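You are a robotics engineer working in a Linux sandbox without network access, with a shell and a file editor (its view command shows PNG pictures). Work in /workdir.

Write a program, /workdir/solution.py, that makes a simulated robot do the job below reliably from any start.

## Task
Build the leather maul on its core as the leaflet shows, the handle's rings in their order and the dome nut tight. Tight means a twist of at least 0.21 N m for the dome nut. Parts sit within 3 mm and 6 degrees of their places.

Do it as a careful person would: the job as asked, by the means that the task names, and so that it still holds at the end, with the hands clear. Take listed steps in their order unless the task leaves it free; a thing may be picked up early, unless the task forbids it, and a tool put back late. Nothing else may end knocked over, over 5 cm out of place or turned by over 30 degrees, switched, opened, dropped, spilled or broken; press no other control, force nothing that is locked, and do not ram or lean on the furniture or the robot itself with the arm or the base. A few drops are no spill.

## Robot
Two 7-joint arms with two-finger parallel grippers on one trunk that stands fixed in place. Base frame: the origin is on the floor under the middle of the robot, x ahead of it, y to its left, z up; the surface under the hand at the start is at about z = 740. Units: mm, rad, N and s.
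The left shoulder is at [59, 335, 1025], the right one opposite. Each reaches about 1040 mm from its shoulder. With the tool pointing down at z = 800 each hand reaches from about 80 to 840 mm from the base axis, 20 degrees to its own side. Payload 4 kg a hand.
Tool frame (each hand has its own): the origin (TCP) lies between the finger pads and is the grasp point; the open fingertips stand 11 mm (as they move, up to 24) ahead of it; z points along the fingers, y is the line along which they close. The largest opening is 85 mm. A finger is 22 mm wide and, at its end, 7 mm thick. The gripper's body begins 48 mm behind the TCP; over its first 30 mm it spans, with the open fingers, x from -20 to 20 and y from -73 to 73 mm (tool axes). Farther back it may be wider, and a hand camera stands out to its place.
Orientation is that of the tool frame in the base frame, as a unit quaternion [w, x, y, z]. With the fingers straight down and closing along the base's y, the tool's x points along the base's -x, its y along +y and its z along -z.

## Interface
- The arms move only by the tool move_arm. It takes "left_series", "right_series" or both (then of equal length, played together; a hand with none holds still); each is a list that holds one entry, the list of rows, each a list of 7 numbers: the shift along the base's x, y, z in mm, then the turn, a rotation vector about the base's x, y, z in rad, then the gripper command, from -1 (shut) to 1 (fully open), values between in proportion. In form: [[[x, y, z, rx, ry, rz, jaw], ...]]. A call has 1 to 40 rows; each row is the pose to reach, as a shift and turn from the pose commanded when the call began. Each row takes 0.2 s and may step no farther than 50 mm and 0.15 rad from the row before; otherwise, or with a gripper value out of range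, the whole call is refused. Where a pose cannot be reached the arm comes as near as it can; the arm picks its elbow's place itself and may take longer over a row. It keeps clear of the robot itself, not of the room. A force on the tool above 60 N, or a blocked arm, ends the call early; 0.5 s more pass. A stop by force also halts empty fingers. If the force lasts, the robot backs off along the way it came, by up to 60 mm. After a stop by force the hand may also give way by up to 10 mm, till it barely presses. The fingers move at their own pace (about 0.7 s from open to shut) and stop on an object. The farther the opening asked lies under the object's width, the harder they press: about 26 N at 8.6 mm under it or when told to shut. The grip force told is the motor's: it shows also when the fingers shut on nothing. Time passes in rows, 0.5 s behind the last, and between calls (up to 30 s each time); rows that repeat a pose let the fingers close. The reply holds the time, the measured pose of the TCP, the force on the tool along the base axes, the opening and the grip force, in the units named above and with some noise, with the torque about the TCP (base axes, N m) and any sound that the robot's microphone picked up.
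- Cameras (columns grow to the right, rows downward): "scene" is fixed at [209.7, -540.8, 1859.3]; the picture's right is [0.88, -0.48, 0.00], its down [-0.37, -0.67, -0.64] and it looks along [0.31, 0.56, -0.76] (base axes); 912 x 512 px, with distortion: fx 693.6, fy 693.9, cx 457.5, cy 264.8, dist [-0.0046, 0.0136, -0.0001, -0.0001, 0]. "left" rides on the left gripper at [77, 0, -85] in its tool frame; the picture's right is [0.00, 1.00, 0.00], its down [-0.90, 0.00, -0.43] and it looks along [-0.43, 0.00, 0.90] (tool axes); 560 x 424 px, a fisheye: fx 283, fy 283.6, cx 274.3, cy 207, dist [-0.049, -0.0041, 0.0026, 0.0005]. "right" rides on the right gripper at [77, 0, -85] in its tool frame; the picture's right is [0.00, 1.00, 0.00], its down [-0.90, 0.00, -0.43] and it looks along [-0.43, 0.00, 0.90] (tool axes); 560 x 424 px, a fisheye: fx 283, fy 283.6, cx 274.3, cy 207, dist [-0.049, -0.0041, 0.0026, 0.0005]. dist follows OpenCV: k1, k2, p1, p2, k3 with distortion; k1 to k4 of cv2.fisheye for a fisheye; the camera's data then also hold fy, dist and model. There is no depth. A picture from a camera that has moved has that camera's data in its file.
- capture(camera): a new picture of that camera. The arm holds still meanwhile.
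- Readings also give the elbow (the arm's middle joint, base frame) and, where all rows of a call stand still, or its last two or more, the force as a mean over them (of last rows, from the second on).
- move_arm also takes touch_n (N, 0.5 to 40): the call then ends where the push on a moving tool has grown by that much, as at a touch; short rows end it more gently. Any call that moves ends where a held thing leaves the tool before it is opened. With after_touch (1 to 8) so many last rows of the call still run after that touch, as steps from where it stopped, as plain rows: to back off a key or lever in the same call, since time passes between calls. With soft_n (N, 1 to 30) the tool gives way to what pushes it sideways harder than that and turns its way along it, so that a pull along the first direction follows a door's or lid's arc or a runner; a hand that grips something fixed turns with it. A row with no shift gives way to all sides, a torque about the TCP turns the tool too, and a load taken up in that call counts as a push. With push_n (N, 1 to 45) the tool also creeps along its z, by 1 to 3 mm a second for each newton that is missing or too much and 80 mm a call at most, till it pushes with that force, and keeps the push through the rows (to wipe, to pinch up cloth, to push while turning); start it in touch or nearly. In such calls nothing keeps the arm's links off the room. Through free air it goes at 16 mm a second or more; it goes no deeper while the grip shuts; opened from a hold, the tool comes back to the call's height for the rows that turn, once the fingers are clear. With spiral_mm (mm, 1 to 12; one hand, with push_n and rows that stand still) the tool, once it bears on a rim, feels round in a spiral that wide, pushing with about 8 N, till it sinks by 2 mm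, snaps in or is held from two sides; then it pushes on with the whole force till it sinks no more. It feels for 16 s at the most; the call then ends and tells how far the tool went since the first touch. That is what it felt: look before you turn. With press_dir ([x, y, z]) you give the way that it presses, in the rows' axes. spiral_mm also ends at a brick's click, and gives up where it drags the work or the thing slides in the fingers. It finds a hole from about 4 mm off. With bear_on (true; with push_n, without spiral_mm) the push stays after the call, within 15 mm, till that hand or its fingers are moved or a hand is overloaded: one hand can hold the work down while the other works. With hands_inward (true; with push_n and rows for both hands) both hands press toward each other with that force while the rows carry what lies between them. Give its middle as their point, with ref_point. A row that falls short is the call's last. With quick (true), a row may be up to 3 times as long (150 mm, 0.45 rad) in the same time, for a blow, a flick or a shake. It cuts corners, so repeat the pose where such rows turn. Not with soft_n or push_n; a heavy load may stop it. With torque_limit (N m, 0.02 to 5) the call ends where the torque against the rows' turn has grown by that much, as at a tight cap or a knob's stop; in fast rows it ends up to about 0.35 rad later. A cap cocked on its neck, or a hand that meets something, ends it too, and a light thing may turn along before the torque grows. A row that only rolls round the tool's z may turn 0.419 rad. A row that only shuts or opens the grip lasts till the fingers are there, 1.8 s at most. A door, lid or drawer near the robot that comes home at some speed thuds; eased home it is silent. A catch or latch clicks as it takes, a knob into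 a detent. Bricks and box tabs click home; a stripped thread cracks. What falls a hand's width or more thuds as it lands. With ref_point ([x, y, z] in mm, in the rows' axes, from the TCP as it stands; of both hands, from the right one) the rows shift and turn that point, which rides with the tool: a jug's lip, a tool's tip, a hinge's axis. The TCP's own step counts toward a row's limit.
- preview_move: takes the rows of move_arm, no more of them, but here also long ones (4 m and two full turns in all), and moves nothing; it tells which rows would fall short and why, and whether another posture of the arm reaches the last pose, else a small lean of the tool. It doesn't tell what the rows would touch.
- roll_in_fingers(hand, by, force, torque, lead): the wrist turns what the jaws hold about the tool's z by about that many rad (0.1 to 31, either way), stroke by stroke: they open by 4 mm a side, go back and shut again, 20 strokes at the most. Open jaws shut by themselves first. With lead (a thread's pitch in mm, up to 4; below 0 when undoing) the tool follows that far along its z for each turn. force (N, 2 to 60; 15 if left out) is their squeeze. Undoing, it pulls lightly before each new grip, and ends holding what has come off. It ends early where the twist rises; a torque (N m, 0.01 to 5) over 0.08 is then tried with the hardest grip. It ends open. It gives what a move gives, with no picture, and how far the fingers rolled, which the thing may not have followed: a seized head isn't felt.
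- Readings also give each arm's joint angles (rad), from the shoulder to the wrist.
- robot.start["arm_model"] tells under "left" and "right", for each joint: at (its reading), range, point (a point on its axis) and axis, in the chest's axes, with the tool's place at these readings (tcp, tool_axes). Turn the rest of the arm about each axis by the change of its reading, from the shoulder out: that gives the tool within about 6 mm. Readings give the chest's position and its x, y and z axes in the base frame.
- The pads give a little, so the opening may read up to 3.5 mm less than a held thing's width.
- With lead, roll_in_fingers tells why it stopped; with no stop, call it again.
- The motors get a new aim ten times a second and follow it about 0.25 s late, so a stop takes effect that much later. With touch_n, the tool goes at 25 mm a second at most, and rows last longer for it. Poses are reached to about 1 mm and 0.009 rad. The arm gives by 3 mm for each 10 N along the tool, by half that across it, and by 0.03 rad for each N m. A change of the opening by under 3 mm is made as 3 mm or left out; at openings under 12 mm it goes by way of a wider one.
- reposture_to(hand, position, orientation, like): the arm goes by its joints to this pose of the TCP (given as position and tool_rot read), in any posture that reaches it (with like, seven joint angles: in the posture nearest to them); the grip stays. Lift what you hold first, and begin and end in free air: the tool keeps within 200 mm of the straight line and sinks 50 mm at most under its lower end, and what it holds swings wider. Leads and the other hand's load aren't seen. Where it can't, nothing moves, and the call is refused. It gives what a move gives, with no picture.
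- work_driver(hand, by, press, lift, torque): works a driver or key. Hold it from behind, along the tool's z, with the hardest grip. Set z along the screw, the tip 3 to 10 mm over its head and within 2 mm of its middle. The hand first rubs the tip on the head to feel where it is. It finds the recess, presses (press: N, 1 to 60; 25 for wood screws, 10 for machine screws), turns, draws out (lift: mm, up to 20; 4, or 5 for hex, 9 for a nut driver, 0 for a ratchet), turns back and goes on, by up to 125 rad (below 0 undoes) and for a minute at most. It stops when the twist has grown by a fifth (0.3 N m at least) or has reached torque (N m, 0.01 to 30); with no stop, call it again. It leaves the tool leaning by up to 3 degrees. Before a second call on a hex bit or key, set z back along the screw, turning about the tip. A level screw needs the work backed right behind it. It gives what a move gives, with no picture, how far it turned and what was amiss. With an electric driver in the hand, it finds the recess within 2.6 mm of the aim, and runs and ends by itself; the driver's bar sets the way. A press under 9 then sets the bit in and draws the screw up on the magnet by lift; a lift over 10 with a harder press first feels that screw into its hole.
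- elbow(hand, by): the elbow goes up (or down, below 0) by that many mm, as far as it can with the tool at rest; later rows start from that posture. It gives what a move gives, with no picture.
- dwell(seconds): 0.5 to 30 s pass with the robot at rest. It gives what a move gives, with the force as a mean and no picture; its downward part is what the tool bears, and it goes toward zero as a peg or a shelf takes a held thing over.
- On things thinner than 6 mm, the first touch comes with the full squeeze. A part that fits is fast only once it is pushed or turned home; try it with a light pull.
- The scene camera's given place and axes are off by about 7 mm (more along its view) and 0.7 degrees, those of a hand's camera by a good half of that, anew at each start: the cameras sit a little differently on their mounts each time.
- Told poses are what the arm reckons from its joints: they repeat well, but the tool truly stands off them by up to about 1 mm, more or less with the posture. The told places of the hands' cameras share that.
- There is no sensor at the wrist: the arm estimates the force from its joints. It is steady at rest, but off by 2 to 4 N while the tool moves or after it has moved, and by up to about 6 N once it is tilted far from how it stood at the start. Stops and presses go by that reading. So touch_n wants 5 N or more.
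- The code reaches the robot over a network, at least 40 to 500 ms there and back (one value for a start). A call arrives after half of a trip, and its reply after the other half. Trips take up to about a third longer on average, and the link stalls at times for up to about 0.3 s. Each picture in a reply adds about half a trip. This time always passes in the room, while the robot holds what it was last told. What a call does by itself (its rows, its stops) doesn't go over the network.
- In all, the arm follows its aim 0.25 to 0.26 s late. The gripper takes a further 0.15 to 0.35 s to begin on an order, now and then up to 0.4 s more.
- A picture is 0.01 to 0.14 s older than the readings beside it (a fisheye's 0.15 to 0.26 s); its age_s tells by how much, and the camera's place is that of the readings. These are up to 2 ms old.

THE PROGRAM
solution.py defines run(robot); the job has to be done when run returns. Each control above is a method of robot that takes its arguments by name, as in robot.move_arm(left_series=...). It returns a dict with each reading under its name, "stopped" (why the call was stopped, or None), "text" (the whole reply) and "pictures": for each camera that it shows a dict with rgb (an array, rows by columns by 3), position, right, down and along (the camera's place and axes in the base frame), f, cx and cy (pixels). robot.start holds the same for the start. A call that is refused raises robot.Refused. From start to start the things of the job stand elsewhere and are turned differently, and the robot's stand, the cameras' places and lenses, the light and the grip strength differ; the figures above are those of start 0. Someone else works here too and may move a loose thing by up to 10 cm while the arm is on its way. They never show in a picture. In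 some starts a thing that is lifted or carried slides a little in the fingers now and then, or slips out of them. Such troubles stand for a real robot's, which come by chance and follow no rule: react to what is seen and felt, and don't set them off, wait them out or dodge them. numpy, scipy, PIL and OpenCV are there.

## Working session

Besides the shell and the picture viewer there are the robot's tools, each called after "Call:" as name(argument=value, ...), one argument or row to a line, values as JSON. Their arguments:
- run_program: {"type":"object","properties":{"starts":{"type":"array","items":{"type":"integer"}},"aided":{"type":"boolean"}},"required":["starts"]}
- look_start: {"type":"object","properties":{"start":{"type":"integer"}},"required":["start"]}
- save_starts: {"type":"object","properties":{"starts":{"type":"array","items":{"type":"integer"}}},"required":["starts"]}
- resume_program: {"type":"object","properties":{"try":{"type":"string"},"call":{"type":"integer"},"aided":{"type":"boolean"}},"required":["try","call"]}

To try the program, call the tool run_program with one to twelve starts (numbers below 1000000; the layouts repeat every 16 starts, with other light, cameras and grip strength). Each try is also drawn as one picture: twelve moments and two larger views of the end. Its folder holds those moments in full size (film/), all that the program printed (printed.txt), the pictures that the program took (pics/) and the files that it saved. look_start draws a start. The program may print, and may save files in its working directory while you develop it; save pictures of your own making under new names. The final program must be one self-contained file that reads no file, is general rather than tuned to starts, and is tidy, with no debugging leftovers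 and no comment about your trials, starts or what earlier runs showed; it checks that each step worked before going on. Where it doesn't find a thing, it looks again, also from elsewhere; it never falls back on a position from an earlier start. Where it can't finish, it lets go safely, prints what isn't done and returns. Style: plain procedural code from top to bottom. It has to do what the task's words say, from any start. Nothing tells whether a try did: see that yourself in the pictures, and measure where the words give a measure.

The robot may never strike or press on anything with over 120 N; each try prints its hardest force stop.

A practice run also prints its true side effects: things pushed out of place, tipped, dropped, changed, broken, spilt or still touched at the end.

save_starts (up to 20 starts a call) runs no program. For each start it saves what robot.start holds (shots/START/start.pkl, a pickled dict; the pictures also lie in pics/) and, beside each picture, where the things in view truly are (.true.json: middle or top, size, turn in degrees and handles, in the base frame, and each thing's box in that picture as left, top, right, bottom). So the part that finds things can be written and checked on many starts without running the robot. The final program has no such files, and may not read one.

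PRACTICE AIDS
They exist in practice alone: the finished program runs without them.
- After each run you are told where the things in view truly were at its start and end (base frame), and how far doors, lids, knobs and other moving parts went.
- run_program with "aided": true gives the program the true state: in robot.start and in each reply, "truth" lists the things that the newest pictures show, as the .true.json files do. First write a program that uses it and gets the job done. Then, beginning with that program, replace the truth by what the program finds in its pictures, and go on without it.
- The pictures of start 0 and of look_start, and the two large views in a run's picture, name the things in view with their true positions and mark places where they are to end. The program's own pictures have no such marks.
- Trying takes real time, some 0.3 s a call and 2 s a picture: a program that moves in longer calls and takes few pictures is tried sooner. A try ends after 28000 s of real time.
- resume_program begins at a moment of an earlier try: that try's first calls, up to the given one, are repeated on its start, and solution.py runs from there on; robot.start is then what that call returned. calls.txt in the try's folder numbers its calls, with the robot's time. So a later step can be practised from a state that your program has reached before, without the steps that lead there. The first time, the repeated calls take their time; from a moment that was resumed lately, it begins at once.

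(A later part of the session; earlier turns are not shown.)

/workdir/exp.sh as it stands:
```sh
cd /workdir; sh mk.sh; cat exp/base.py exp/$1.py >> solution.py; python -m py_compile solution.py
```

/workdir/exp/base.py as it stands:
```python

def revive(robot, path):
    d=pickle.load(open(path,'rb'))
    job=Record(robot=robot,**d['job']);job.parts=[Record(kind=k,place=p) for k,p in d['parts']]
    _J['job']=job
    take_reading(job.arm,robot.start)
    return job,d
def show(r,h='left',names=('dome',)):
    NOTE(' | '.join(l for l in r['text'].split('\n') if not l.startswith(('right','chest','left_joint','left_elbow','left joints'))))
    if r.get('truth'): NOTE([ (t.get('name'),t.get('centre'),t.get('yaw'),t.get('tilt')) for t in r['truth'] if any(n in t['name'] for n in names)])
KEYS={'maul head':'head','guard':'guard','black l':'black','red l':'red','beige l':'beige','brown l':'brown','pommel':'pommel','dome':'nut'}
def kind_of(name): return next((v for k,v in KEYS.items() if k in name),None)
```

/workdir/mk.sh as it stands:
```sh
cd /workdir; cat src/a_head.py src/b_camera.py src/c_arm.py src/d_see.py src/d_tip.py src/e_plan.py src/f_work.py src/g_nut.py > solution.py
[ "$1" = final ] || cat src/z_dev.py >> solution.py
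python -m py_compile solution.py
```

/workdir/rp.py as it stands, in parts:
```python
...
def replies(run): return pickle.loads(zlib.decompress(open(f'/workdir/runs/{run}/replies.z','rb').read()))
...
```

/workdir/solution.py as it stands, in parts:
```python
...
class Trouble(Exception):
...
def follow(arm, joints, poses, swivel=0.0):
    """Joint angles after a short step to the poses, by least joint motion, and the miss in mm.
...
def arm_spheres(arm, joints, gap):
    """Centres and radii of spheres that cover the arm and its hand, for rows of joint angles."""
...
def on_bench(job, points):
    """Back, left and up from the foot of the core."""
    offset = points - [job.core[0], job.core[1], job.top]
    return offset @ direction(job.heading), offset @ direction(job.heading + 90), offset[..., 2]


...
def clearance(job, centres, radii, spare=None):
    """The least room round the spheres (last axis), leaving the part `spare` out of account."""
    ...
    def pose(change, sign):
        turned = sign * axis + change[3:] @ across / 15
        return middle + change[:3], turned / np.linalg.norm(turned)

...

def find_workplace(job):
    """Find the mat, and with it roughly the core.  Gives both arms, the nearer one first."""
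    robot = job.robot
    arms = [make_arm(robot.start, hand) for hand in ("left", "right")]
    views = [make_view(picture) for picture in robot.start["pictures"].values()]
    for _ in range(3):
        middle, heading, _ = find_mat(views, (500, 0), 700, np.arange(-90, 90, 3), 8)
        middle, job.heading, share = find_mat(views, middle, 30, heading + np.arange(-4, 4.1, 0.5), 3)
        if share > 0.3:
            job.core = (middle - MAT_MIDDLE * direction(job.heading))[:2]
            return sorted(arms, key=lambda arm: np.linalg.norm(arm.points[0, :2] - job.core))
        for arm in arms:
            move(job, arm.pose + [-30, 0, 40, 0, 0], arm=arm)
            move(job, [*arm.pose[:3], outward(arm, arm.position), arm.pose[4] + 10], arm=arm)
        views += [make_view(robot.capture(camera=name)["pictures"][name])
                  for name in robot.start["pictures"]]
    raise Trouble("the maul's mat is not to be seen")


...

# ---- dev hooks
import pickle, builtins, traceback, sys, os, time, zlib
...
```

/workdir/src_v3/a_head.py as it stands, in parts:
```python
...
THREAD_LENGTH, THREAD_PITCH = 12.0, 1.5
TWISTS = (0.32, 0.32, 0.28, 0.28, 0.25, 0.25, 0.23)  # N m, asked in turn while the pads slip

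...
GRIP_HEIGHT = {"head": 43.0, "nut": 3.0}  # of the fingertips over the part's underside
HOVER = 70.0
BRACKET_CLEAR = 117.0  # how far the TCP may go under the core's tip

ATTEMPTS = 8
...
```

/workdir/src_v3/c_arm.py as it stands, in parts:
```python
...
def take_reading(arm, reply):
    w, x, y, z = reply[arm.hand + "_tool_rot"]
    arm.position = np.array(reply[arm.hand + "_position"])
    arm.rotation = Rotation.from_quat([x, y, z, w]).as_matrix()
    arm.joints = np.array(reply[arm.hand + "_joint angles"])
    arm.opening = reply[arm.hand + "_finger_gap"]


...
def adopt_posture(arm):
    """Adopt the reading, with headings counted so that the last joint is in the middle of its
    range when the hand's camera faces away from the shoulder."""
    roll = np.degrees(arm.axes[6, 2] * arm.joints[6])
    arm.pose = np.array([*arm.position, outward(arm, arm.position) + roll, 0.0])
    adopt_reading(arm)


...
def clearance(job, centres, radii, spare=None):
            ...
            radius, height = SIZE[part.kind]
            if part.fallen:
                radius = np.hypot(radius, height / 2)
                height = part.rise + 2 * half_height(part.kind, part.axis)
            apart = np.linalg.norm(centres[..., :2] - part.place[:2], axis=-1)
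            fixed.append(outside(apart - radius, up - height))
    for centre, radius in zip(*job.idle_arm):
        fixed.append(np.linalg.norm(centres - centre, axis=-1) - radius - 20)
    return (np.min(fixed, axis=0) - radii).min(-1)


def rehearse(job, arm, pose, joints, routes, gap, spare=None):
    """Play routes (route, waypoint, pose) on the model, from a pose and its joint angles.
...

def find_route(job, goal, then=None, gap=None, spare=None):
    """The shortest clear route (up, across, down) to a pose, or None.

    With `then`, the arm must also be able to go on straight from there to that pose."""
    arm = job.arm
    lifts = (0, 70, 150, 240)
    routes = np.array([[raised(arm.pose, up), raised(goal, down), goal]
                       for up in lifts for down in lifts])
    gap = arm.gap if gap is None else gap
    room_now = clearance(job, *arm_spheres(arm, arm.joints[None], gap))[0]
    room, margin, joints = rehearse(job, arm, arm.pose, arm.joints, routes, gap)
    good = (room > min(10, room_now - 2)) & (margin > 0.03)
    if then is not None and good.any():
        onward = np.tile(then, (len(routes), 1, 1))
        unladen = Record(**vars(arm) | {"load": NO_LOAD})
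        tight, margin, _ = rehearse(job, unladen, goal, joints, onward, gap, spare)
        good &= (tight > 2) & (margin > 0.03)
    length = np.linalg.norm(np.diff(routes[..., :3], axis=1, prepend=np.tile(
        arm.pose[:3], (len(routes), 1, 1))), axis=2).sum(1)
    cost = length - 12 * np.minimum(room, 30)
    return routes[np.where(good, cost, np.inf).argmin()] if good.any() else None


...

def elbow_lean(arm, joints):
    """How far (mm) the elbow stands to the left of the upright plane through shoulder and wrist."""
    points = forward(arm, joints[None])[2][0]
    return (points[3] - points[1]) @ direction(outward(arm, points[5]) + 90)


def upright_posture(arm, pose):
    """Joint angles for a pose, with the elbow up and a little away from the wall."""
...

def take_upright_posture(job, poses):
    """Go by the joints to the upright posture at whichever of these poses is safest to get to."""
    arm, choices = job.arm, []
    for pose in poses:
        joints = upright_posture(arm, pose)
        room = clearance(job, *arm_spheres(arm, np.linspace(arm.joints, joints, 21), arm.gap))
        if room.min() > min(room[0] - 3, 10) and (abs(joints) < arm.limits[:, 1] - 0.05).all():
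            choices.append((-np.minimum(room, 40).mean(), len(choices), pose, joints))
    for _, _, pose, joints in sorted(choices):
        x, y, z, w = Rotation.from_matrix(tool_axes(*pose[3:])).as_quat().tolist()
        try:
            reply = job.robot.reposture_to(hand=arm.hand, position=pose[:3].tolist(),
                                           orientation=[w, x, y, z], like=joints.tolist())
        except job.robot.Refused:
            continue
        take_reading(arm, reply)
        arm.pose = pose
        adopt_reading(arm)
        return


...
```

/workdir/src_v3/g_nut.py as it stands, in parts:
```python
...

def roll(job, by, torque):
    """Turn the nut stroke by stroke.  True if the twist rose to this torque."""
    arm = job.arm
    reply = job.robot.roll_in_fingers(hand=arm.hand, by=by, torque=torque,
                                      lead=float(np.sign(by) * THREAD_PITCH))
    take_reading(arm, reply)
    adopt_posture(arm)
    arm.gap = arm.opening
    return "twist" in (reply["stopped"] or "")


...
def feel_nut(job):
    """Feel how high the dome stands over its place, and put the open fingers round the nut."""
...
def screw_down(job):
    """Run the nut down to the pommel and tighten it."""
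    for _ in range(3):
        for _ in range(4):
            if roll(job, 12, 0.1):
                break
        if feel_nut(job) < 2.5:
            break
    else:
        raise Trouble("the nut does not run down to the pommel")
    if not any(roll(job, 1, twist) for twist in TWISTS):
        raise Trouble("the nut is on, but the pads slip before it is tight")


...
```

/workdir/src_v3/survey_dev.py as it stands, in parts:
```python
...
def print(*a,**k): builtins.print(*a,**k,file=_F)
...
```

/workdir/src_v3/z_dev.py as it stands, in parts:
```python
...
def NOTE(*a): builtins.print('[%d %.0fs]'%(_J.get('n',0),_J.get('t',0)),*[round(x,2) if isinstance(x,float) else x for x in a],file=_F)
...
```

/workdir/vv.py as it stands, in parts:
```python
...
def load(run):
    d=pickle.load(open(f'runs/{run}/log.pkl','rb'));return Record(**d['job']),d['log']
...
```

```bash
cd /workdir; for r in runs/028_*; do echo == $r; cat $r/printed.txt; grep -h "MISHAP\|END\|REFUSED\|inspect\|dome top\|SOUND" $r/dbg.txt | cut -c1-140; grep -h "roll_in_fingers.*'by': 1," $r/dbg.txt | cut -c60-150; done
```

```text
== runs/028_start40
The maul is built and its nut is tight.
[75 158s] MISHAP the arm did not get through (stopped in row 8 (left hand): the force on the tool passed its limit at 60 N (the readings are
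[268 740s] dome top 975.36 over place -0.4
[273 762s] END built 12 mishaps 1 wall (1, 149) real s 1207
orque': 0.32, 'lead': 1.5} | stops so far: 1, the hardest at 60 N fingers rolled: 0.017 str
== runs/028_start41
The maul is built and its nut is tight.
[252 702s] dome top 974.96 over place -0.04
[258 742s] END built 12 mishaps 0 wall (35, 246) real s 1145
orque': 0.32, 'lead': 1.5} | fingers rolled: 0.995 strokes: 2 F [0.2, -0.3, 1.0] gap 42.8 z
orque': 0.32, 'lead': 1.5} | fingers rolled: 0.017 strokes: 2 stopped: the twist at the wri
== runs/028_start42
The maul is built and its nut is tight.
[183 421s] MISHAP the red part has slipped
[202 462s] MISHAP the red part has slipped
[301 876s] dome top 975.16 over place -0.53
[306 900s] END built 12 mishaps 2 wall (83, 149) real s 1234
orque': 0.32, 'lead': 1.5} | fingers rolled: 0.017 strokes: 2 stopped: the twist at the wri
== runs/028_start43
The maul is built and its nut is tight.
[252 751s] dome top 975.06 over place -0.64
[258 783s] END built 12 mishaps 0 wall (115, 246) real s 1191
orque': 0.32, 'lead': 1.5} | fingers rolled: 0.995 strokes: 1 F [0.1, -0.6, -0.3] gap 42.7 
orque': 0.32, 'lead': 1.5} | fingers rolled: 0.017 strokes: 2 stopped: the twist at the wri
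== runs/028_start44
Not finished: the nut is on, but the pads slip before it is tight.  Still to fit: nut.
[246 699s] dome top 974.56 over place 0.32
[256 805s] END built 11 mishaps 0 wall (28, 1) real s 1521
orque': 0.32, 'lead': 1.5} | fingers rolled: 0.995 strokes: 1 F [-1.2, 1.3, -0.5] gap 42.8 
orque': 0.32, 'lead': 1.5} | fingers rolled: 0.995 strokes: 2 F [-1.7, 0.9, -0.9] gap 43.2 
orque': 0.28, 'lead': 1.5} | fingers rolled: 0.995 strokes: 1 F [-0.2, 0.5, -0.8] gap 44.4 
orque': 0.28, 'lead': 1.5} | fingers rolled: 0.995 strokes: 2 F [-0.7, 1.2, -2.1] gap 44.4 
orque': 0.25, 'lead': 1.5} | fingers rolled: 0.995 strokes: 1 F [-0.9, 1.1, -2.2] gap 44.4 
orque': 0.25, 'lead': 1.5} | fingers rolled: 0.995 strokes: 1 F [-0.9, 0.8, -0.8] gap 44.0 
orque': 0.23, 'lead': 1.5} | fingers rolled: 0.995 strokes: 1 F [-0.5, 1.7, -1.1] gap 43.2 
== runs/028_start45
The maul is built and its nut is tight.
[251 708s] dome top 974.86 over place -0.77
[257 739s] END built 12 mishaps 0 wall (93, 1) real s 1357
orque': 0.32, 'lead': 1.5} | fingers rolled: 0.995 strokes: 1 F [1.9, 0.2, -0.2] gap 42.4 z
orque': 0.32, 'lead': 1.5} | fingers rolled: 0.017 strokes: 2 stopped: the twist at the wri
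== runs/028_start46
The maul is built and its nut is tight.
[254 783s] dome top 974.56 over place -0.38
[259 806s] END built 12 mishaps 0 wall (9, 38) real s 1221
orque': 0.32, 'lead': 1.5} | fingers rolled: 0.262 strokes: 2 stopped: the twist at the wri
== runs/028_start47
The maul is built and its nut is tight.
[251 714s] dome top 974.66 over place -1.3
[257 747s] END built 12 mishaps 0 wall (168, 114) real s 1091
torque': 0.32, 'lead': 1.5} | head pan, tilt: [-0.361, 0.822] fingers rolled: 0.995 strokes
torque': 0.32, 'lead': 1.5} | head pan, tilt: [-0.361, 0.822] fingers rolled: 0.035 strokes
```

```bash
cd /workdir; grep -B8 -A6 "MISHAP" runs/028_start40/dbg.txt | cut -c1-420; python - <<'E'
import pickle,zlib,numpy as np
R=pickle.loads(zlib.decompress(open('runs/028_start40/replies.z','rb').read()))
for n in range(69,79):
    nm,r=R[n];print(n,nm,r.get('time'),r.get('left_position'),r.get('left_joint angles'),r.get('left_elbow'),r.get('left_contact_force'),r.get('left_moment'))
for s in range(32,48):
    R=pickle.loads(zlib.decompress(open(f'runs/0{27 if s<40 else 28}_start{s}/replies.z','rb').read()))
    h='right' if s==47 else 'left'
    f=[r[h+'_finger_force'] for nm,r in R[1:] if r.get(h+'_finger_force',0)>10]
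    print(s,np.median(f),end='; ')
E
grep -A30 "> screw_down" runs/028_start44/dbg.txt | cut -c1-230
```

```text
[60 120s]     move_arm {'touch_n': 7} | stopped in row 20 (left hand): the force on the tool changed by as much as was asked; the commanded pose now lies on the row's line, as far along as the tool got F [0.1, -2.6, 0.1] gap 41.7 z [635.0, 169.2, 980.5]
[60 120s] lowered to [  0.29   0.28 -11.8 ] wanted -22.0 gap 41.7
[61 133s]     move_arm {'push_n': 8, 'spiral_mm': 4, 'press_dir': [0, 0, -1]} |  F [2.0, 0.7, 0.8] gap 41.7 z [635.1, 168.8, 900.7]
[61 133s] after spiral [  0.44  -0.12 -91.59] gap 41.7
[62 135s] lowered to [   0.11   -0.   -127.8 ] wanted -128.0 gap 41.7
[66 141s] on stack 180.0 [-1.61  0.8   0.  ] 0.75 0.19
[66 141s] > grasp ('black', array([732.01, 194.89, 751.77])) [730.91 198.15 767.69 -71.37  24.  ]
[75 158s]     move_arm {} | stops so far: 1, the hardest at 60 N stopped in row 8 (left hand): the force on the tool passed its limit at 60 N (the readings are from after the stop); the commanded pose is now the measured one F [3.9, 0.7, 1.0] gap 25.7 z [650.1, 198.5, 919.8]
[75 158s] MISHAP the arm did not get through (stopped in row 8 (left hand): the force on the tool passed its limit at 60 N (the readings are from after the stop); the commanded pose is now the measured one)
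[75 158s] > get_clear
[77 163s] > put_down
[82 176s] > survey
[91 188s] bore [-0.24 -0.27 -1.07 -0.57]
[91 188s] parts [] missing []
[91 188s] > grasp ('black', array([605.54, 345.47, 751.77])) [604.45 342.2  767.69  71.63  24.  ]
69 move_arm 147.4 [731.3, 198.6, 838.0] [-0.157, 1.025, -0.421, 1.035, -0.038, 0.969, 1.216] [413.0, 391.9, 1246.0] [1.7, 1.2, 0.5] [-0.28, 0.11, 0.01]
70 capture None None None None None None
71 move_arm 148.9 [730.6, 197.8, 822.8] [-0.157, 1.042, -0.421, 1.049, -0.037, 0.937, 1.223] [417.1, 392.0, 1239.0] [0.2, 0.8, 1.5] [-0.17, -0.02, 0.22]
72 move_arm 151.9 [731.0, 197.8, 767.7] [-0.157, 1.121, -0.417, 1.073, -0.028, 0.843, 1.251] [431.9, 395.0, 1209.9] [1.3, 0.6, 1.3] [-0.02, 0.01, -0.04]
73 move_arm 153.9 [731.0, 197.8, 768.0] [-0.157, 1.121, -0.417, 1.073, -0.028, 0.843, 1.251] [431.9, 395.0, 1209.9] [1.3, 0.6, 1.2] [-0.01, 0.01, -0.05]
74 move_arm 155.6 [730.6, 197.7, 838.1] [-0.157, 1.023, -0.424, 1.038, -0.035, 0.965, 1.213] [412.2, 391.9, 1245.8] [-0.9, 0.1, -0.9] [0.14, -0.17, -0.03]
75 move_arm 157.8 [650.1, 198.5, 919.8] [0.014, 0.578, -0.176, 1.6, -0.134, 0.579, 0.517] [288.9, 331.9, 1378.0] [3.9, 0.7, 1.0] [0.04, 0.33, -0.05]
76 move_arm 161.4 [649.9, 198.2, 1055.8] [0.024, 0.449, -0.162, 1.346, -0.117, 0.963, 0.457] [240.9, 331.0, 1404.2] [0.9, 0.0, 0.1] [-0.23, 0.22, -0.14]
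77 reposture_to 163.3 [649.8, 198.3, 1056.5] [0.283, 0.438, 0.244, 1.358, -0.354, 0.997, 0.616] [233.9, 285.1, 1405.1] [-0.6, 1.1, -0.2] [-0.01, -0.21, 0.04]
78 move_arm 167.4 [606.1, 345.2, 837.6] [0.719, 0.915, 0.927, 1.588, -0.389, 0.813, -1.066] [318.1, 114.0, 1276.9] [-0.3, -0.6, -0.6] [0.24, -0.24, 0.03]
32 28.9; 33 28.8; 34 40.7; 35 32.7; 36 31.7; 37 30.7; 38 31.8; 39 33.6; 40 39.8; 41 25.85; 42 35.7; 43 27.8; 44 20.8; 45 33.6; 46 32.7; 47 24.7; [237 493s] > screw_down
[238 542s]     roll_in_fingers {'hand': 'left', 'by': 12, 'torque': 0.1, 'lead': 1.5} | fingers rolled: 12.008 strokes: 5 F [-0.1, 1.8, -1.1] gap 42.8 z [637.2, 169.2, 982.8]
[239 601s]     roll_in_fingers {'hand': 'left', 'by': 12, 'torque': 0.1, 'lead': 1.5} | fingers rolled: 12.008 strokes: 5 F [1.3, -0.4, -2.4] gap 42.8 z [637.4, 169.6, 981.0]
[240 660s]     roll_in_fingers {'hand': 'left', 'by': 12, 'torque': 0.1, 'lead': 1.5} | fingers rolled: 12.008 strokes: 5 F [-0.3, 1.0, -0.3] gap 42.8 z [637.3, 169.3, 979.0]
[241 688s]     roll_in_fingers {'hand': 'left', 'by': 12, 'torque': 0.1, 'lead': 1.5} | fingers rolled: 3.491 strokes: 4 stopped: the twist at the wrist rose to the torque asked for F [-0.5, 0.3, -1.0] gap 43.6 z [637.5, 169.8, 97
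[244 696s]     move_arm {'touch_n': 6} | stopped in row 19 (left hand): the force on the tool changed by as much as was asked; the commanded pose now lies on the row's line, as far along as the tool got F [-1.4, 1.6, -1.1] gap 0.0
[246 699s] dome top 974.56 over place 0.32
[248 709s]     roll_in_fingers {'hand': 'left', 'by': 1, 'torque': 0.32, 'lead': 1.5} | fingers rolled: 0.995 strokes: 1 F [-1.2, 1.3, -0.5] gap 42.8 z [637.8, 169.5, 980.5]
[249 725s]     roll_in_fingers {'hand': 'left', 'by': 1, 'torque': 0.32, 'lead': 1.5} | fingers rolled: 0.995 strokes: 2 F [-1.7, 0.9, -0.9] gap 43.2 z [637.8, 169.4, 979.8]
[250 732s]     roll_in_fingers {'hand': 'left', 'by': 1, 'torque': 0.28, 'lead': 1.5} | fingers rolled: 0.995 strokes: 1 F [-0.2, 0.5, -0.8] gap 44.4 z [638.0, 169.5, 979.7]
[251 754s]     roll_in_fingers {'hand': 'left', 'by': 1, 'torque': 0.28, 'lead': 1.5} | fingers rolled: 0.995 strokes: 2 F [-0.7, 1.2, -2.1] gap 44.4 z [638.1, 169.4, 980.1]
[252 768s]     roll_in_fingers {'hand': 'left', 'by': 1, 'torque': 0.25, 'lead': 1.5} | fingers rolled: 0.995 strokes: 1 F [-0.9, 1.1, -2.2] gap 44.4 z [638.0, 169.6, 980.4]
[253 782s]     roll_in_fingers {'hand': 'left', 'by': 1, 'torque': 0.25, 'lead': 1.5} | fingers rolled: 0.995 strokes: 1 F [-0.9, 0.8, -0.8] gap 44.0 z [638.1, 169.6, 980.2]
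[254 796s]     roll_in_fingers {'hand': 'left', 'by': 1, 'torque': 0.23, 'lead': 1.5} | fingers rolled: 0.995 strokes: 1 F [-0.5, 1.7, -1.1] gap 43.2 z [638.7, 169.5, 980.6]
[254 796s] > get_clear
[256 805s] END built 11 mishaps 0 wall (28, 1) real s 1521
```

```bash
cd /workdir; cat rp.py; grep -n "^7[3-6] " runs/028_start40/calls.txt | cut -c1-200; ls runs/028_start40 runs/028_start40/film
```

```text
import pickle,zlib,sys
def replies(run): return pickle.loads(zlib.decompress(open(f'/workdir/runs/{run}/replies.z','rb').read()))
if __name__=='__main__':
    R=replies(sys.argv[1]);key=sys.argv[4]
    for n in range(int(sys.argv[2]),int(sys.argv[3])+1):
        nm,r=R[n]
        print(n,nm,r.get('time'),r.get('left_position'),r.get('left_finger_gap'),r.get('left_contact_force'),(r.get('stopped') or '')[:60],[(t['centre'],t['tilt'],t['yaw']) for t in r.get('truth',[]) if key in t['name']])
73:73 153.9 s move_arm
74:74 155.6 s move_arm
75:75 157.8 s move_arm
76:76 161.4 s move_arm
runs/028_start40:
calls.txt
dbg.txt
film
film.png
log.pkl
pics
printed.txt
replies.z
solution.py

runs/028_start40/film:
00_0s.png
01_31s.png
02_66s.png
03_98s.png
04_133s.png
05_167s.png
06_208s.png
07_265s.png
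08_329s.png
09_431s.png
10_582s.png
11_762s.png
```

```bash
cd /workdir; cat > off.py <<'E'
import pickle,zlib,sys,numpy as np
class Stop(BaseException): pass
def replay(run,upto,src=None,hook=None):
    """Run the program offline on recorded replies; gives its globals and job at call `upto` (not answered)."""
    R=pickle.loads(zlib.decompress(open(f'/workdir/runs/{run}/replies.z','rb').read()))
    s=open(src or f'/workdir/runs/{run}/solution.py').read().split('# ---- dev hooks')[0]
    G={'NOTE':lambda *a:None};exec(s,G);st={'n':0,'calls':[None]}
    class Rb:
        start=R[0]
        class Refused(Exception): pass
        def __getattr__(s,name):
            def call(**k):
                st['n']+=1;st['calls'].append((name,k))
                if st['n']>=upto: raise Stop()
                assert R[st['n']][0]==name,(st['n'],name,R[st['n']][0])
                return R[st['n']][1]
            return call
    fw=G['find_workplace']
    def w(job): st['job']=job;return fw(job)
    G['find_workplace']=w
    if hook: hook(G,st)
    try: G['run'](Rb())
    except Stop: pass
    return G,st['job'],st,R
np.set_printoptions(precision=1,suppress=True,linewidth=200)
E
cat > r1.py <<'E'
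from off import *
def hook(G,st):
    t=G['travel']
    def w(job,route): st['route']=route;st['from']=job.arm.pose.copy();t(job,route)
    G['travel']=w
G,job,st,R=replay('028_start40',75,hook=hook)
globals().update({k:v for k,v in G.items() if k not in('__builtins__','__name__')})
arm=job.arm;print(st['from'],st['route'],job.core,job.built,arm.load,arm.gap)
print(np.array(st['calls'][75][1]['left_series'][0]))
print('now',clearance(job,*arm_spheres(arm,arm.joints[None],arm.gap)))
j=arm.joints[None];goal=[p for p in st['route'] if abs(p-arm.pose).max()>.01][0]
for t in np.linspace(0,1,31):
    p=arm.pose+(goal-arm.pose)*t;j,m=follow(arm,j,p[None]);c,r=arm_spheres(arm,j,arm.gap)
    each=np.array([clearance(job,c[:,i:i+1],r[i:i+1])[0] for i in range(len(r))]);i=each.argmin()
    print(round(t,2),p,each.min().round(1),i,np.array(on_bench(job,c[0,i])),r[i],np.round(j[0],2).tolist())
E
python r1.py
```

```text
[730.7 197.7 837.7 -71.4  24. ] [[ 730.7  197.7  837.7  -71.4   24. ]
 [ 573.8  163.  1008.5    4.3   24. ]
 [ 573.8  163.  1008.5    4.3   24. ]] [637.  167.9] ['head', 'guard'] [[-7.3  0.  25.  16. ]
 [-5.8  0.  21.7 16. ]
 [-4.4  0.  18.4 16. ]] 0
[[ -14.3   -3.2   15.5   -0.    -0.     0.1   -1. ]
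 [ -28.5   -6.3   31.1   -0.    -0.     0.2   -1. ]
 [ -42.8   -9.5   46.6   -0.    -0.     0.4   -1. ]
 [ -57.1  -12.6   62.1   -0.     0.     0.5   -1. ]
 [ -71.3  -15.8   77.6   -0.    -0.     0.6   -1. ]
 [ -85.6  -18.9   93.2   -0.    -0.     0.7   -1. ]
 [ -99.9  -22.1  108.7   -0.     0.     0.8   -1. ]
 [-114.2  -25.2  124.2   -0.    -0.     1.    -1. ]
 [-128.4  -28.4  139.7   -0.     0.     1.1   -1. ]
 [-142.7  -31.5  155.3   -0.    -0.     1.2   -1. ]
 [-157.   -34.7  170.8   -0.    -0.     1.3   -1. ]
 [-157.   -34.7  170.8   -0.    -0.     1.3   -1. ]]
now [-11.9]
0.0 [730.7 197.7 837.7 -71.4  24. ] -12.5 66 [-224.5  224.5  506.5] 80.0 [-0.16, 1.02, -0.43, 1.04, -0.03, 0.96, 1.22]
0.03 [725.5 196.5 843.4 -68.8  24. ] -11.0 66 [-231.8  223.   518. ] 80.0 [-0.16, 0.99, -0.42, 1.09, -0.04, 0.92, 1.18]
0.07 [720.3 195.4 849.1 -66.3  24. ] -9.0 66 [-239.2  221.   529.1] 80.0 [-0.16, 0.96, -0.41, 1.14, -0.05, 0.89, 1.13]
0.1 [715.1 194.2 854.8 -63.8  24. ] -6.3 66 [-246.7  218.3  539.7] 80.0 [-0.15, 0.93, -0.4, 1.19, -0.06, 0.85, 1.09]
0.13 [709.8 193.1 860.5 -61.3  24. ] -3.1 66 [-254.2  215.1  549.9] 80.0 [-0.15, 0.9, -0.38, 1.23, -0.07, 0.82, 1.05]
0.17 [704.6 191.9 866.2 -58.8  24. ] -4.3 41 [  8.7   9.2 188.5] 12.0 [-0.14, 0.86, -0.37, 1.27, -0.08, 0.79, 1.0]
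0.2 [699.4 190.8 871.8 -56.2  24. ] -10.1 41 [  4.2   5.4 194.2] 12.0 [-0.13, 0.83, -0.36, 1.31, -0.09, 0.77, 0.96]
0.23 [694.1 189.6 877.5 -53.7  24. ] -15.3 41 [ -0.2   1.7 199.9] 12.0 [-0.12, 0.8, -0.34, 1.34, -0.1, 0.74, 0.91]
0.27 [688.9 188.5 883.2 -51.2  24. ] -12.1 41 [ -4.5  -1.9 205.6] 12.0 [-0.1, 0.78, -0.32, 1.38, -0.11, 0.72, 0.86]
0.3 [683.7 187.3 888.9 -48.7  24. ] -6.7 41 [ -8.7  -5.5 211.3] 12.0 [-0.09, 0.75, -0.31, 1.41, -0.11, 0.7, 0.82]
0.33 [678.4 186.1 894.6 -46.1  24. ] -10.6 39 [  6.1  -2.  199.2] 12.0 [-0.07, 0.72, -0.29, 1.44, -0.12, 0.68, 0.77]
0.37 [673.2 185.  900.3 -43.6  24. ] -12.0 39 [  1.8  -4.7 204.9] 12.0 [-0.05, 0.69, -0.26, 1.47, -0.12, 0.66, 0.72]
0.4 [668.  183.8 906.  -41.1  24. ] -12.0 45 [ -1.6   4.5 226.5] 12.0 [-0.02, 0.66, -0.24, 1.5, -0.13, 0.64, 0.66]
0.43 [662.7 182.7 911.7 -38.6  24. ] -7.0 36 [ -1.8   9.8 191.2] 12.0 [0.0, 0.64, -0.22, 1.52, -0.13, 0.63, 0.61]
0.47 [657.5 181.5 917.4 -36.1  24. ] -10.1 37 [  6.5  -2.2 204.2] 12.0 [0.03, 0.61, -0.19, 1.54, -0.13, 0.62, 0.56]
0.5 [652.3 180.4 923.1 -33.5  24. ] -12.6 37 [  2.   -4.  209.9] 12.0 [0.06, 0.59, -0.16, 1.56, -0.13, 0.61, 0.5]
0.53 [647.  179.2 928.8 -31.   24. ] -10.8 37 [ -2.5  -5.7 215.6] 12.0 [0.09, 0.56, -0.13, 1.58, -0.12, 0.61, 0.44]
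0.57 [641.8 178.1 934.5 -28.5  24. ] -9.4 61 [  7.9   8.5 168.9] 16.0 [0.12, 0.54, -0.1, 1.6, -0.12, 0.6, 0.38]
0.6 [636.6 176.9 940.2 -26.   24. ] -13.1 61 [  2.7   7.5 174.6] 16.0 [0.16, 0.52, -0.07, 1.62, -0.11, 0.6, 0.32]
0.63 [631.3 175.7 945.9 -23.4  24. ] -14.1 61 [ -2.5   6.4 180.3] 16.0 [0.2, 0.5, -0.04, 1.63, -0.1, 0.6, 0.25]
0.67 [626.1 174.6 951.6 -20.9  24. ] -11.6 63 [ -7.7   5.4 193.2] 16.0 [0.24, 0.48, -0.0, 1.64, -0.09, 0.61, 0.19]
0.7 [620.9 173.4 957.3 -18.4  24. ] -7.4 63 [-12.8   4.4 198.9] 16.0 [0.28, 0.46, 0.03, 1.65, -0.07, 0.61, 0.12]
0.73 [615.6 172.3 962.9 -15.9  24. ] -3.0 4 [ -5.    3.3 206.8] 4.0 [0.32, 0.44, 0.06, 1.66, -0.06, 0.62, 0.05]
0.77 [610.4 171.1 968.6 -13.4  24. ] 1.6 4 [-10.2   2.9 212.5] 4.0 [0.36, 0.43, 0.1, 1.67, -0.04, 0.63, -0.02]
0.8 [605.2 170.  974.3 -10.8  24. ] 6.7 4 [-15.5   2.5 218.2] 4.0 [0.4, 0.41, 0.13, 1.67, -0.02, 0.65, -0.09]
0.83 [599.9 168.8 980.   -8.3  24. ] 11.8 4 [-20.7   2.  223.9] 4.0 [0.44, 0.4, 0.16, 1.67, 0.01, 0.66, -0.17]
0.87 [594.7 167.7 985.7  -5.8  24. ] 17.3 4 [-26.    1.6 229.6] 4.0 [0.49, 0.38, 0.19, 1.68, 0.03, 0.68, -0.24]
0.9 [589.5 166.5 991.4  -3.3  24. ] 23.1 61 [-44.1  -1.6 225.8] 16.0 [0.53, 0.37, 0.22, 1.68, 0.05, 0.7, -0.31]
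0.93 [584.2 165.3 997.1  -0.7  24. ] 28.6 61 [-49.3  -2.6 231.5] 16.0 [0.57, 0.36, 0.25, 1.67, 0.07, 0.72, -0.38]
0.97 [ 579.   164.2 1002.8    1.8   24. ] 34.8 61 [-54.5  -3.6 237.2] 16.0 [0.6, 0.35, 0.27, 1.67, 0.1, 0.75, -0.45]
1.0 [ 573.8  163.  1008.5    4.3   24. ] 41.3 61 [-59.8  -4.6 242.9] 16.0 [0.64, 0.34, 0.3, 1.67, 0.12, 0.77, -0.52]
```

```bash
cd /workdir; grep -n "clearance(" src/*.py | cut -c1-170; cat > exp/e11.py <<'E'
REPLAY=('/workdir/runs/028_start44',247)
def screw_down(job):
    for _ in range(4):
        if roll(job, 12, 0.1): break
    feel_nut(job)
    def r(by,tq,force):
        a=job.robot.roll_in_fingers(hand='left',by=by,torque=tq,force=force,lead=1.5*np.sign(by))
        NOTE('ROLL',by,tq,force,a['fingers rolled'],a['strokes'],bool(a['stopped']),[(t['yaw'],t['centre']) for t in a['truth'] if 'dome' in t['name']],a['left_position'])
        take_reading(job.arm,a);adopt_posture(job.arm);job.arm.gap=job.arm.opening
    for tq in (0.21,0.23,0.25,0.27,0.29,0.32):
        for k in range(4): r(1,tq,60)
    for k in range(4): r(-1,0.21,60)
E
sh exp.sh e11
```

```text
src/c_arm.py:157:def clearance(job, centres, radii, spare=None):
src/c_arm.py:204:            room = np.minimum(room, clearance(job, *arm_spheres(arm, joints, gap), spare))
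src/c_arm.py:267:    room_now = clearance(job, *arm_spheres(arm, arm.joints[None], gap))[0]
src/c_arm.py:327:        room = clearance(job, *arm_spheres(arm, np.linspace(arm.joints, joints, 21), arm.gap))
src/e_plan.py:40:    return np.min([clearance(job, centres + up * UP, hand[:, 3], spare)
```

Call:
resume_program(
  try="028_start44",
  call=247,
  aided=true,
)

```text
start 44: the program ran to its end; ended at 1183 s after 31 calls; force stops 0; side effects: none; picture: runs/029_start44/film.png
truly, at the start (base frame, mm): nylon maul head middle [547.0, 382.0, 772.0], turned 145.0 degrees; brass guard middle [603.0, -49.0, 744.0], turned 45.0 degrees; black leather ring middle [515.0, 221.0, 746.0], turned -39.0 degrees; red leather ring middle [639.0, 33.0, 746.0], turned -108.0 degrees; beige leather ring middle [695.0, 272.0, 746.0], turned -85.0 degrees; brown leather ring middle [485.0, -59.0, 746.0], turned 40.0 degrees; brown leather ring middle [485.0, 119.0, 746.0], turned 138.0 degrees; beige leather ring middle [635.0, 415.0, 746.0], turned 39.0 degrees; red leather ring middle [756.0, 122.0, 746.0], turned 144.0 degrees; black leather ring middle [764.0, -38.0, 746.0], turned -145.0 degrees; steel pommel middle [767.0, 241.0, 746.0], turned 122.0 degrees; dome nut middle [535.0, 18.0, 751.0], turned -151.0 degrees; brass k type middle [488.0, -120.0, 751.0], turned -90.0 degrees; brass i type middle [488.0, -175.0, 751.0], turned -90.0 degrees; brass r type middle [568.0, -120.0, 751.0], turned -90.0 degrees; end stop middle [488.0, -268.0, 747.0], turned -90.0 degrees
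truly, at the end (base frame, mm): nylon maul head middle [638.0, 170.0, 806.0], turned 76.0 degrees; brass guard middle [638.0, 170.0, 842.0], turned 81.0 degrees; black leather ring middle [638.0, 170.0, 852.0], turned -99.0 degrees; red leather ring middle [638.0, 170.0, 923.0], turned -101.0 degrees; beige leather ring middle [638.0, 170.0, 876.0], turned -107.0 degrees; brown leather ring middle [638.0, 170.0, 900.0], turned 110.0 degrees; brown leather ring middle [638.0, 169.0, 888.0], turned 81.0 degrees; beige leather ring middle [638.0, 170.0, 912.0], turned 6.0 degrees; red leather ring middle [638.0, 169.0, 864.0], turned 133.0 degrees; black leather ring middle [638.0, 170.0, 935.0], turned -123.0 degrees; steel pommel middle [638.0, 169.0, 947.0], turned 125.0 degrees; dome nut middle [638.0, 170.0, 965.0], turned 109.0 degrees; brass k type middle [488.0, -120.0, 751.0], turned -90.0 degrees; brass r type middle [568.0, -120.0, 751.0], turned -90.0 degrees
The maul is built and its nut is tight.
```

```bash
cd /workdir; grep -h "ROLL\|END" runs/029_start44/dbg.txt | cut -c1-150
```

```text
[248 735s] ROLL 1 0.21 60 0.0 2 True [(108.0, [638.0, 170.0, 965.0])] [637.8, 169.8, 980.1]
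[249 748s] ROLL 1 0.21 60 0.0 2 True [(108.0, [638.0, 170.0, 965.0])] [637.7, 170.1, 980.1]
[250 761s] ROLL 1 0.21 60 0.0 2 True [(108.0, [638.0, 170.0, 965.0])] [637.4, 170.6, 979.9]
[251 768s] ROLL 1 0.21 60 0.99 1 False [(108.0, [638.0, 170.0, 965.0])] [638.0, 169.6, 980.4]
[252 782s] ROLL 1 0.23 60 0.02 2 True [(108.0, [638.0, 170.0, 965.0])] [638.0, 169.6, 980.3]
[253 789s] ROLL 1 0.23 60 0.99 1 False [(108.0, [638.0, 170.0, 965.0])] [638.5, 169.6, 980.5]
[254 806s] ROLL 1 0.23 60 0.99 1 False [(108.0, [638.0, 170.0, 965.0])] [638.5, 169.6, 980.7]
[255 828s] ROLL 1 0.23 60 0.37 2 True [(108.0, [638.0, 170.0, 965.0])] [638.6, 170.0, 980.8]
[256 852s] ROLL 1 0.25 60 0.99 3 False [(108.0, [638.0, 170.0, 965.0])] [638.0, 170.1, 980.9]
[257 875s] ROLL 1 0.25 60 0.99 3 False [(108.0, [638.0, 170.0, 965.0])] [637.4, 169.2, 981.2]
[258 900s] ROLL 1 0.25 60 0.99 3 False [(108.0, [638.0, 170.0, 965.0])] [637.7, 169.4, 981.3]
[259 913s] ROLL 1 0.25 60 0.04 2 True [(108.0, [638.0, 170.0, 965.0])] [637.9, 169.5, 981.4]
[260 928s] ROLL 1 0.27 60 0.99 2 False [(108.0, [638.0, 170.0, 965.0])] [637.6, 169.0, 981.8]
[261 953s] ROLL 1 0.27 60 0.99 3 False [(108.0, [638.0, 170.0, 965.0])] [638.1, 169.4, 982.2]
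[262 977s] ROLL 1 0.27 60 0.99 3 False [(108.0, [638.0, 170.0, 965.0])] [637.6, 169.0, 982.1]
[263 1003s] ROLL 1 0.27 60 0.99 3 False [(108.0, [638.0, 170.0, 965.0])] [636.7, 168.8, 982.4]
[264 1018s] ROLL 1 0.29 60 0.99 2 False [(108.0, [638.0, 170.0, 965.0])] [637.2, 169.0, 982.4]
[265 1043s] ROLL 1 0.29 60 0.99 3 False [(108.0, [638.0, 170.0, 965.0])] [637.8, 169.5, 983.3]
[266 1068s] ROLL 1 0.29 60 0.99 3 False [(108.0, [638.0, 170.0, 965.0])] [637.4, 169.2, 982.8]
[267 1083s] ROLL 1 0.29 60 0.99 2 False [(108.0, [638.0, 170.0, 965.0])] [637.7, 169.4, 983.5]
[268 1090s] ROLL 1 0.32 60 0.99 1 False [(108.0, [638.0, 170.0, 965.0])] [637.8, 169.5, 983.2]
[269 1106s] ROLL 1 0.32 60 0.99 1 False [(108.0, [638.0, 170.0, 965.0])] [638.5, 169.4, 983.6]
[270 1121s] ROLL 1 0.32 60 0.99 1 False [(108.0, [638.0, 170.0, 965.0])] [638.7, 169.8, 983.7]
[271 1136s] ROLL 1 0.32 60 0.99 1 False [(108.0, [638.0, 170.0, 965.0])] [639.5, 170.1, 984.1]
[272 1149s] ROLL -1 0.21 60 -0.19 2 True [(109.0, [638.0, 170.0, 965.0])] [639.3, 169.8, 984.2]
[273 1156s] ROLL -1 0.21 60 -0.99 1 False [(109.0, [638.0, 170.0, 965.0])] [638.7, 170.6, 984.2]
[274 1169s] ROLL -1 0.21 60 -0.04 2 True [(109.0, [638.0, 170.0, 965.0])] [638.4, 170.6, 984.3]
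[275 1176s] ROLL -1 0.21 60 -0.99 1 False [(109.0, [638.0, 170.0, 965.0])] [637.3, 170.3, 984.2]
[278 1183s] END built 12 mishaps 0 wall (28, 1) real s 2497
```

```bash
cd /workdir; python - <<'E'
import pickle,zlib,glob,numpy as np,re
out={}
for d in sorted(glob.glob('runs/*')):
    s=int(d.split('start')[1])
    if s in out: continue
    try: R=pickle.loads(zlib.decompress(open(d+'/replies.z','rb').read()))
    except Exception: continue
    f=[max(r.get('left_finger_force',0),r.get('right_finger_force',0)) for nm,r in R[1:]];f=[x for x in f if x>10]
    if f: out[s]=float(np.median(f))
print(sorted(out.items(),key=lambda x:x[1]));v=np.array(list(out.values()));print(len(v),v.mean(),v.std())
E
python - <<'E'
import pickle
d=pickle.load(open('/workdir/shots/0/start.pkl','rb'));print([k for k in d]);print(d['text'][:1500])
E
```

```text
[(44, 20.8), (2, 23.7), (6, 23.8), (19, 24.1), (47, 24.7), (23, 24.85), (18, 24.85), (41, 25.85), (43, 27.8), (33, 28.8), (32, 28.9), (21, 29.8), (37, 30.7), (36, 31.7), (20, 31.75), (38, 31.8), (25, 32.7), (35, 32.7), (46, 32.7), (39, 33.6), (45, 33.6), (17, 33.7), (1, 34.8), (42, 35.7), (22, 37.8), (26, 37.8), (27, 39.7), (40, 39.8), (34, 40.7), (24, 40.8), (16, 41.6), (5, 43.7), (29, 44.7)]
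33 32.42424242424243 6.3185647729302685
['stopped', 'text', 'time', 'left_position', 'left_tool_rot', 'left_contact_force', 'left_moment', 'left_finger_gap', 'left_finger_force', 'left_joint angles', 'left_elbow', 'right_position', 'right_tool_rot', 'right_contact_force', 'right_moment', 'right_finger_gap', 'right_finger_force', 'right_joint angles', 'right_elbow', 'chest position', 'chest axes', 'pictures', 'arm_model']
time: 0.0
left_position: [451.3, 302.5, 1108.4]
left_tool_rot: [0.0, 0.0, 1.0, 0.0]
left_contact_force: [0.0, 0.0, 0.0]
left_moment: [0.0, 0.0, 0.0]
left_finger_gap: 85.2
left_finger_force: 0.0
left_joint angles: [-0.202, 0.208, -0.344, 1.438, 0.07, 1.51, 3.002]
left_elbow: [142.1, 352.9, 1437.1]
right_position: [372.5, -52.1, 1161.6]
right_tool_rot: [0.001, 0.0, 1.0, 0.0]
right_contact_force: [0.0, 0.0, 0.0]
right_moment: [0.0, 0.0, 0.0]
right_finger_gap: 85.2
right_finger_force: 0.1
right_joint angles: [0.752, 0.253, 0.04, 1.192, -0.009, 1.695, 2.428]
right_elbow: [141.1, -262.1, 1431.9]
chest position: [-0.1, 0.1, 1024.7]
chest axes: [[1.0, 0.0, 0.0], [0.0, 1.0, 0.0], [0.0, 0.0, 1.0]]
```

```bash
cd /workdir; python - <<'E'
p='src/c_arm.py';s=open(p).read()
def rep(a,b):
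    global s
    assert s.count(a)==1,a
    s=s.replace(a,b)
rep('''def clearance(job, centres, radii, spare=None):
    """The least room round the spheres (last axis), leaving the part `spare` out of account."""
''','''def rooms(job, centres, radii, spare=None):
    """The room between each obstacle and each sphere (last two axes), but for the part `spare`."""
''')
rep('''    return (np.min(fixed, axis=0) - radii).min(-1)


def rehearse(job, arm, pose, joints, routes, gap, spare=None):''','''    return np.stack(fixed, -2) - radii


def clearance(job, centres, radii, spare=None, now=np.inf):
    """The least room round the spheres.

    Given the rooms as they are `now`, a sphere that is close to an obstacle need only not near it."""
    room = rooms(job, centres, radii, spare)
    return np.where(now < ROUTE_ROOM + 2, ROUTE_ROOM + 10 * (room - now + 2), room).min((-2, -1))


def rehearse(job, arm, pose, joints, routes, gap, spare=None, now=np.inf):''')
rep('''clearance(job, *arm_spheres(arm, joints, gap), spare))''','''clearance(job, *arm_spheres(arm, joints, gap), spare, now))''')
rep('''    room_now = clearance(job, *arm_spheres(arm, arm.joints[None], gap))[0]
    room, margin, joints = rehearse(job, arm, arm.pose, arm.joints, routes, gap)
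    good = (room > min(10, room_now - 2)) & (margin > 0.03)
''','''    now = rooms(job, *arm_spheres(arm, follow(arm, arm.joints[None], arm.pose[None])[0], gap))
    room, margin, joints = rehearse(job, arm, arm.pose, arm.joints, routes, gap, now=now)
    good = (room > ROUTE_ROOM) & (margin > 0.03)
''')
rep('''    arm, choices = job.arm, []
    for pose in poses:
        joints = upright_posture(arm, pose)
        room = clearance(job, *arm_spheres(arm, np.linspace(arm.joints, joints, 21), arm.gap))
        if room.min() > min(room[0] - 3, 10) and (abs(joints) < arm.limits[:, 1] - 0.05).all():
''','''    arm, choices = job.arm, []
    now = rooms(job, *arm_spheres(arm, arm.joints[None], arm.gap))
    for pose in poses:
        joints = upright_posture(arm, pose)
        room = clearance(job, *arm_spheres(arm, np.linspace(arm.joints, joints, 21), arm.gap), now=now)
        if room.min() > ROUTE_ROOM and (abs(joints) < arm.limits[:, 1] - 0.05).all():
''')
open(p,'w').write(s)
p='src/a_head.py';s=open(p).read()
rep('HOVER = 70.0\n','HOVER = 70.0\nROUTE_ROOM = 10.0  # the least room that a way through free air leaves round the arm\n')
rep('TWISTS = (0.32, 0.32, 0.28, 0.28, 0.25, 0.25, 0.23)  # N m, asked in turn while the pads slip',
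    'TWISTS = [0.32] * 3 + [0.28] * 2 + [0.25] * 2 + [0.23] * 3 + [0.22] * 4  # N m, in turn while the pads slip')
open(p,'w').write(s)
p='src/g_nut.py';s=open(p).read()
rep('def roll(job, by, torque):','def roll(job, by, torque, force):')
rep('''by=by, torque=torque,
                                      lead=float(np.sign(by) * THREAD_PITCH))''','''by=by, torque=torque, force=force,
                                      lead=THREAD_PITCH)''')
rep('roll(job, 12, 0.1)','roll(job, 12, 0.1, 15)')
rep('roll(job, 1, twist)','roll(job, 1, twist, 60)')
open(p,'w').write(s)
E
sh mk.sh; cat > r2.py <<'E'
from off import *
import copy,glob
N={'NOTE':lambda *a:None};exec(open('solution.py').read().split('# ---- dev hooks')[0],N)
for run in sys.argv[1:]:
    C={'same':0,'diff':0,'lost':0,'won':0,'pl':0,'pw':0,'ps':0}
    def hook(G,st):
        f=G['find_route'];tp=G['take_upright_posture']
        def w(job,*a,**k):
            o=f(job,*a,**k);n=N['find_route'](job,*a,**k)
            if o is None: C['won']+=n is not None
            elif n is None:
                C['lost']+=1;arm=job.arm;r=N['rooms'](job,*N['arm_spheres'](arm,arm.joints[None],arm.gap))[0]
                print('  lost',st['n'],np.unravel_index(r.argmin(),r.shape),r.min().round(1),arm.pose,a[0])
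            else: C['same' if np.allclose(o,n) else 'diff']+=1
            return o
        G['find_route']=w
        def w2(job,poses):
            class Rb:
                class Refused(Exception): pass
                def reposture_to(s,**k): s.k=k;raise Stop()
            j2=copy.copy(job);j2.robot=Rb();j2.robot.k=None
            try: N['take_upright_posture'](j2,poses)
            except Stop: pass
            n=st['n'];tp(job,poses);did=st['n']>n
            key='ps' if did==(j2.robot.k is not None) else 'pl' if did else 'pw';C[key]+=1
            if key=='pl': print('  posture lost',n)
        G['take_upright_posture']=w2
    replay(run,10000,hook=hook);print(run,C,flush=True)
E
(python r2.py 028_start40 028_start46 028_start42 028_start47 027_start32 > o1.txt &  python r2.py 027_start36 027_start37 027_start38 027_start39 028_start44 > o2.txt; wait); cat o1.txt o2.txt | cut -c1-200 | head -60
```

```text
The maul is built and its nut is tight.
028_start40 {'same': 63, 'diff': 1, 'lost': 0, 'won': 0, 'pl': 0, 'pw': 0, 'ps': 8}
The maul is built and its nut is tight.
028_start46 {'same': 54, 'diff': 1, 'lost': 0, 'won': 0, 'pl': 0, 'pw': 0, 'ps': 6}
The maul is built and its nut is tight.
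028_start42 {'same': 62, 'diff': 0, 'lost': 0, 'won': 0, 'pl': 0, 'pw': 0, 'ps': 14}
The maul is built and its nut is tight.
028_start47 {'same': 50, 'diff': 0, 'lost': 0, 'won': 0, 'pl': 0, 'pw': 0, 'ps': 7}
The maul is built and its nut is tight.
027_start32 {'same': 53, 'diff': 1, 'lost': 0, 'won': 0, 'pl': 0, 'pw': 0, 'ps': 7}
The maul is built and its nut is tight.
027_start36 {'same': 50, 'diff': 0, 'lost': 0, 'won': 0, 'pl': 0, 'pw': 0, 'ps': 9}
The maul is built and its nut is tight.
027_start37 {'same': 78, 'diff': 0, 'lost': 0, 'won': 0, 'pl': 0, 'pw': 0, 'ps': 15}
The maul is built and its nut is tight.
027_start38 {'same': 55, 'diff': 0, 'lost': 0, 'won': 0, 'pl': 0, 'pw': 0, 'ps': 7}
The maul is built and its nut is tight.
027_start39 {'same': 56, 'diff': 0, 'lost': 0, 'won': 0, 'pl': 0, 'pw': 0, 'ps': 8}
Not finished: the nut is on, but the pads slip before it is tight.  Still to fit: nut.
028_start44 {'same': 49, 'diff': 0, 'lost': 0, 'won': 0, 'pl': 0, 'pw': 0, 'ps': 6}
```

```bash
cd /workdir; cat > r3.py <<'E'
from off import *
import glob
rows=[]
for run in sys.argv[1:]:
    def hook(G,st):
        m=G['move']
        def w(job,pose,*a,**k):
            arm=k.get('arm') or job.arm
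            if arm is job.arm and job.tip is not None:
                _,_,j=G['rehearse'](job,arm,arm.pose,arm.joints,np.array(pose,float)[None,None],arm.gap)
                def wall(j): c,r=G['arm_spheres'](arm,j,arm.gap);return (G['WALL']-G['on_bench'](job,c[0])[1]-r)[-7:].min()
                p0=arm.pose.copy();w0=wall(arm.joints[None]);l0=G['elbow_lean'](arm,arm.joints)
                out=m(job,pose,*a,**k)
                w1=wall(arm.joints[None])
                if w1<30 and abs(w1-w0)>3 and w1<w0: print(run,st['n'],'wall before %.0f predicted %.0f true %.0f'%(w0,wall(j),w1),'lean %.0f %.0f'%(l0,G['elbow_lean'](arm,arm.joints)),p0,np.array(pose),round(G['outward'](arm,pose)))
                return out
            return m(job,pose,*a,**k)
        G['move']=w
    replay(run,10000,hook=hook)
E
(python r3.py 028_start40 028_start46 027_start32 > o1.txt &  python r3.py 027_start36 027_start38 027_start39 028_start44 > o2.txt; wait); cat o1.txt o2.txt | grep wall | cut -c1-200 | head -40
```

```text
028_start40 69 wall before 31 predicted 16 true 16 lean 48 63 [730.9 198.2 987.7 -71.4  24. ] [730.9 198.2 837.7 -71.4  24. ] -11
028_start40 145 wall before 30 predicted 7 true 5 lean 19 43 [ 637.5  262.5 1076.9 -117.    24. ] [ 637.5  262.5  836.9 -117.    24. ] -7
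028_start40 148 wall before 4 predicted 1 true 1 lean 44 46 [ 637.2  262.5  821.9 -117.    24. ] [ 637.2  262.5  766.9 -117.    24. ] -7
028_start46 34 wall before 52 predicted 32 true 30 lean 5 20 [ 587.8  271.9 1025.3  -56.4   24. ] [587.8 271.9 875.3 -56.4  24. ] -6
028_start46 36 wall before 30 predicted 26 true 26 lean 20 23 [587.8 271.9 875.3 -56.4  24. ] [587.5 271.9 860.3 -56.4  24. ] -6
028_start46 37 wall before 26 predicted 10 true 9 lean 23 37 [587.5 271.9 860.3 -56.4  24. ] [587.5 271.9 805.3 -56.4  24. ] -6
027_start32 75 wall before 44 predicted 23 true 22 lean 32 53 [732.5 205.5 987.3 -90.8  24. ] [732.5 205.5 837.3 -90.8  24. ] -10
027_start32 78 wall before 22 predicted 20 true 19 lean 54 57 [732.4 205.3 822.3 -90.8  24. ] [732.4 205.3 767.3 -90.8  24. ] -11
```

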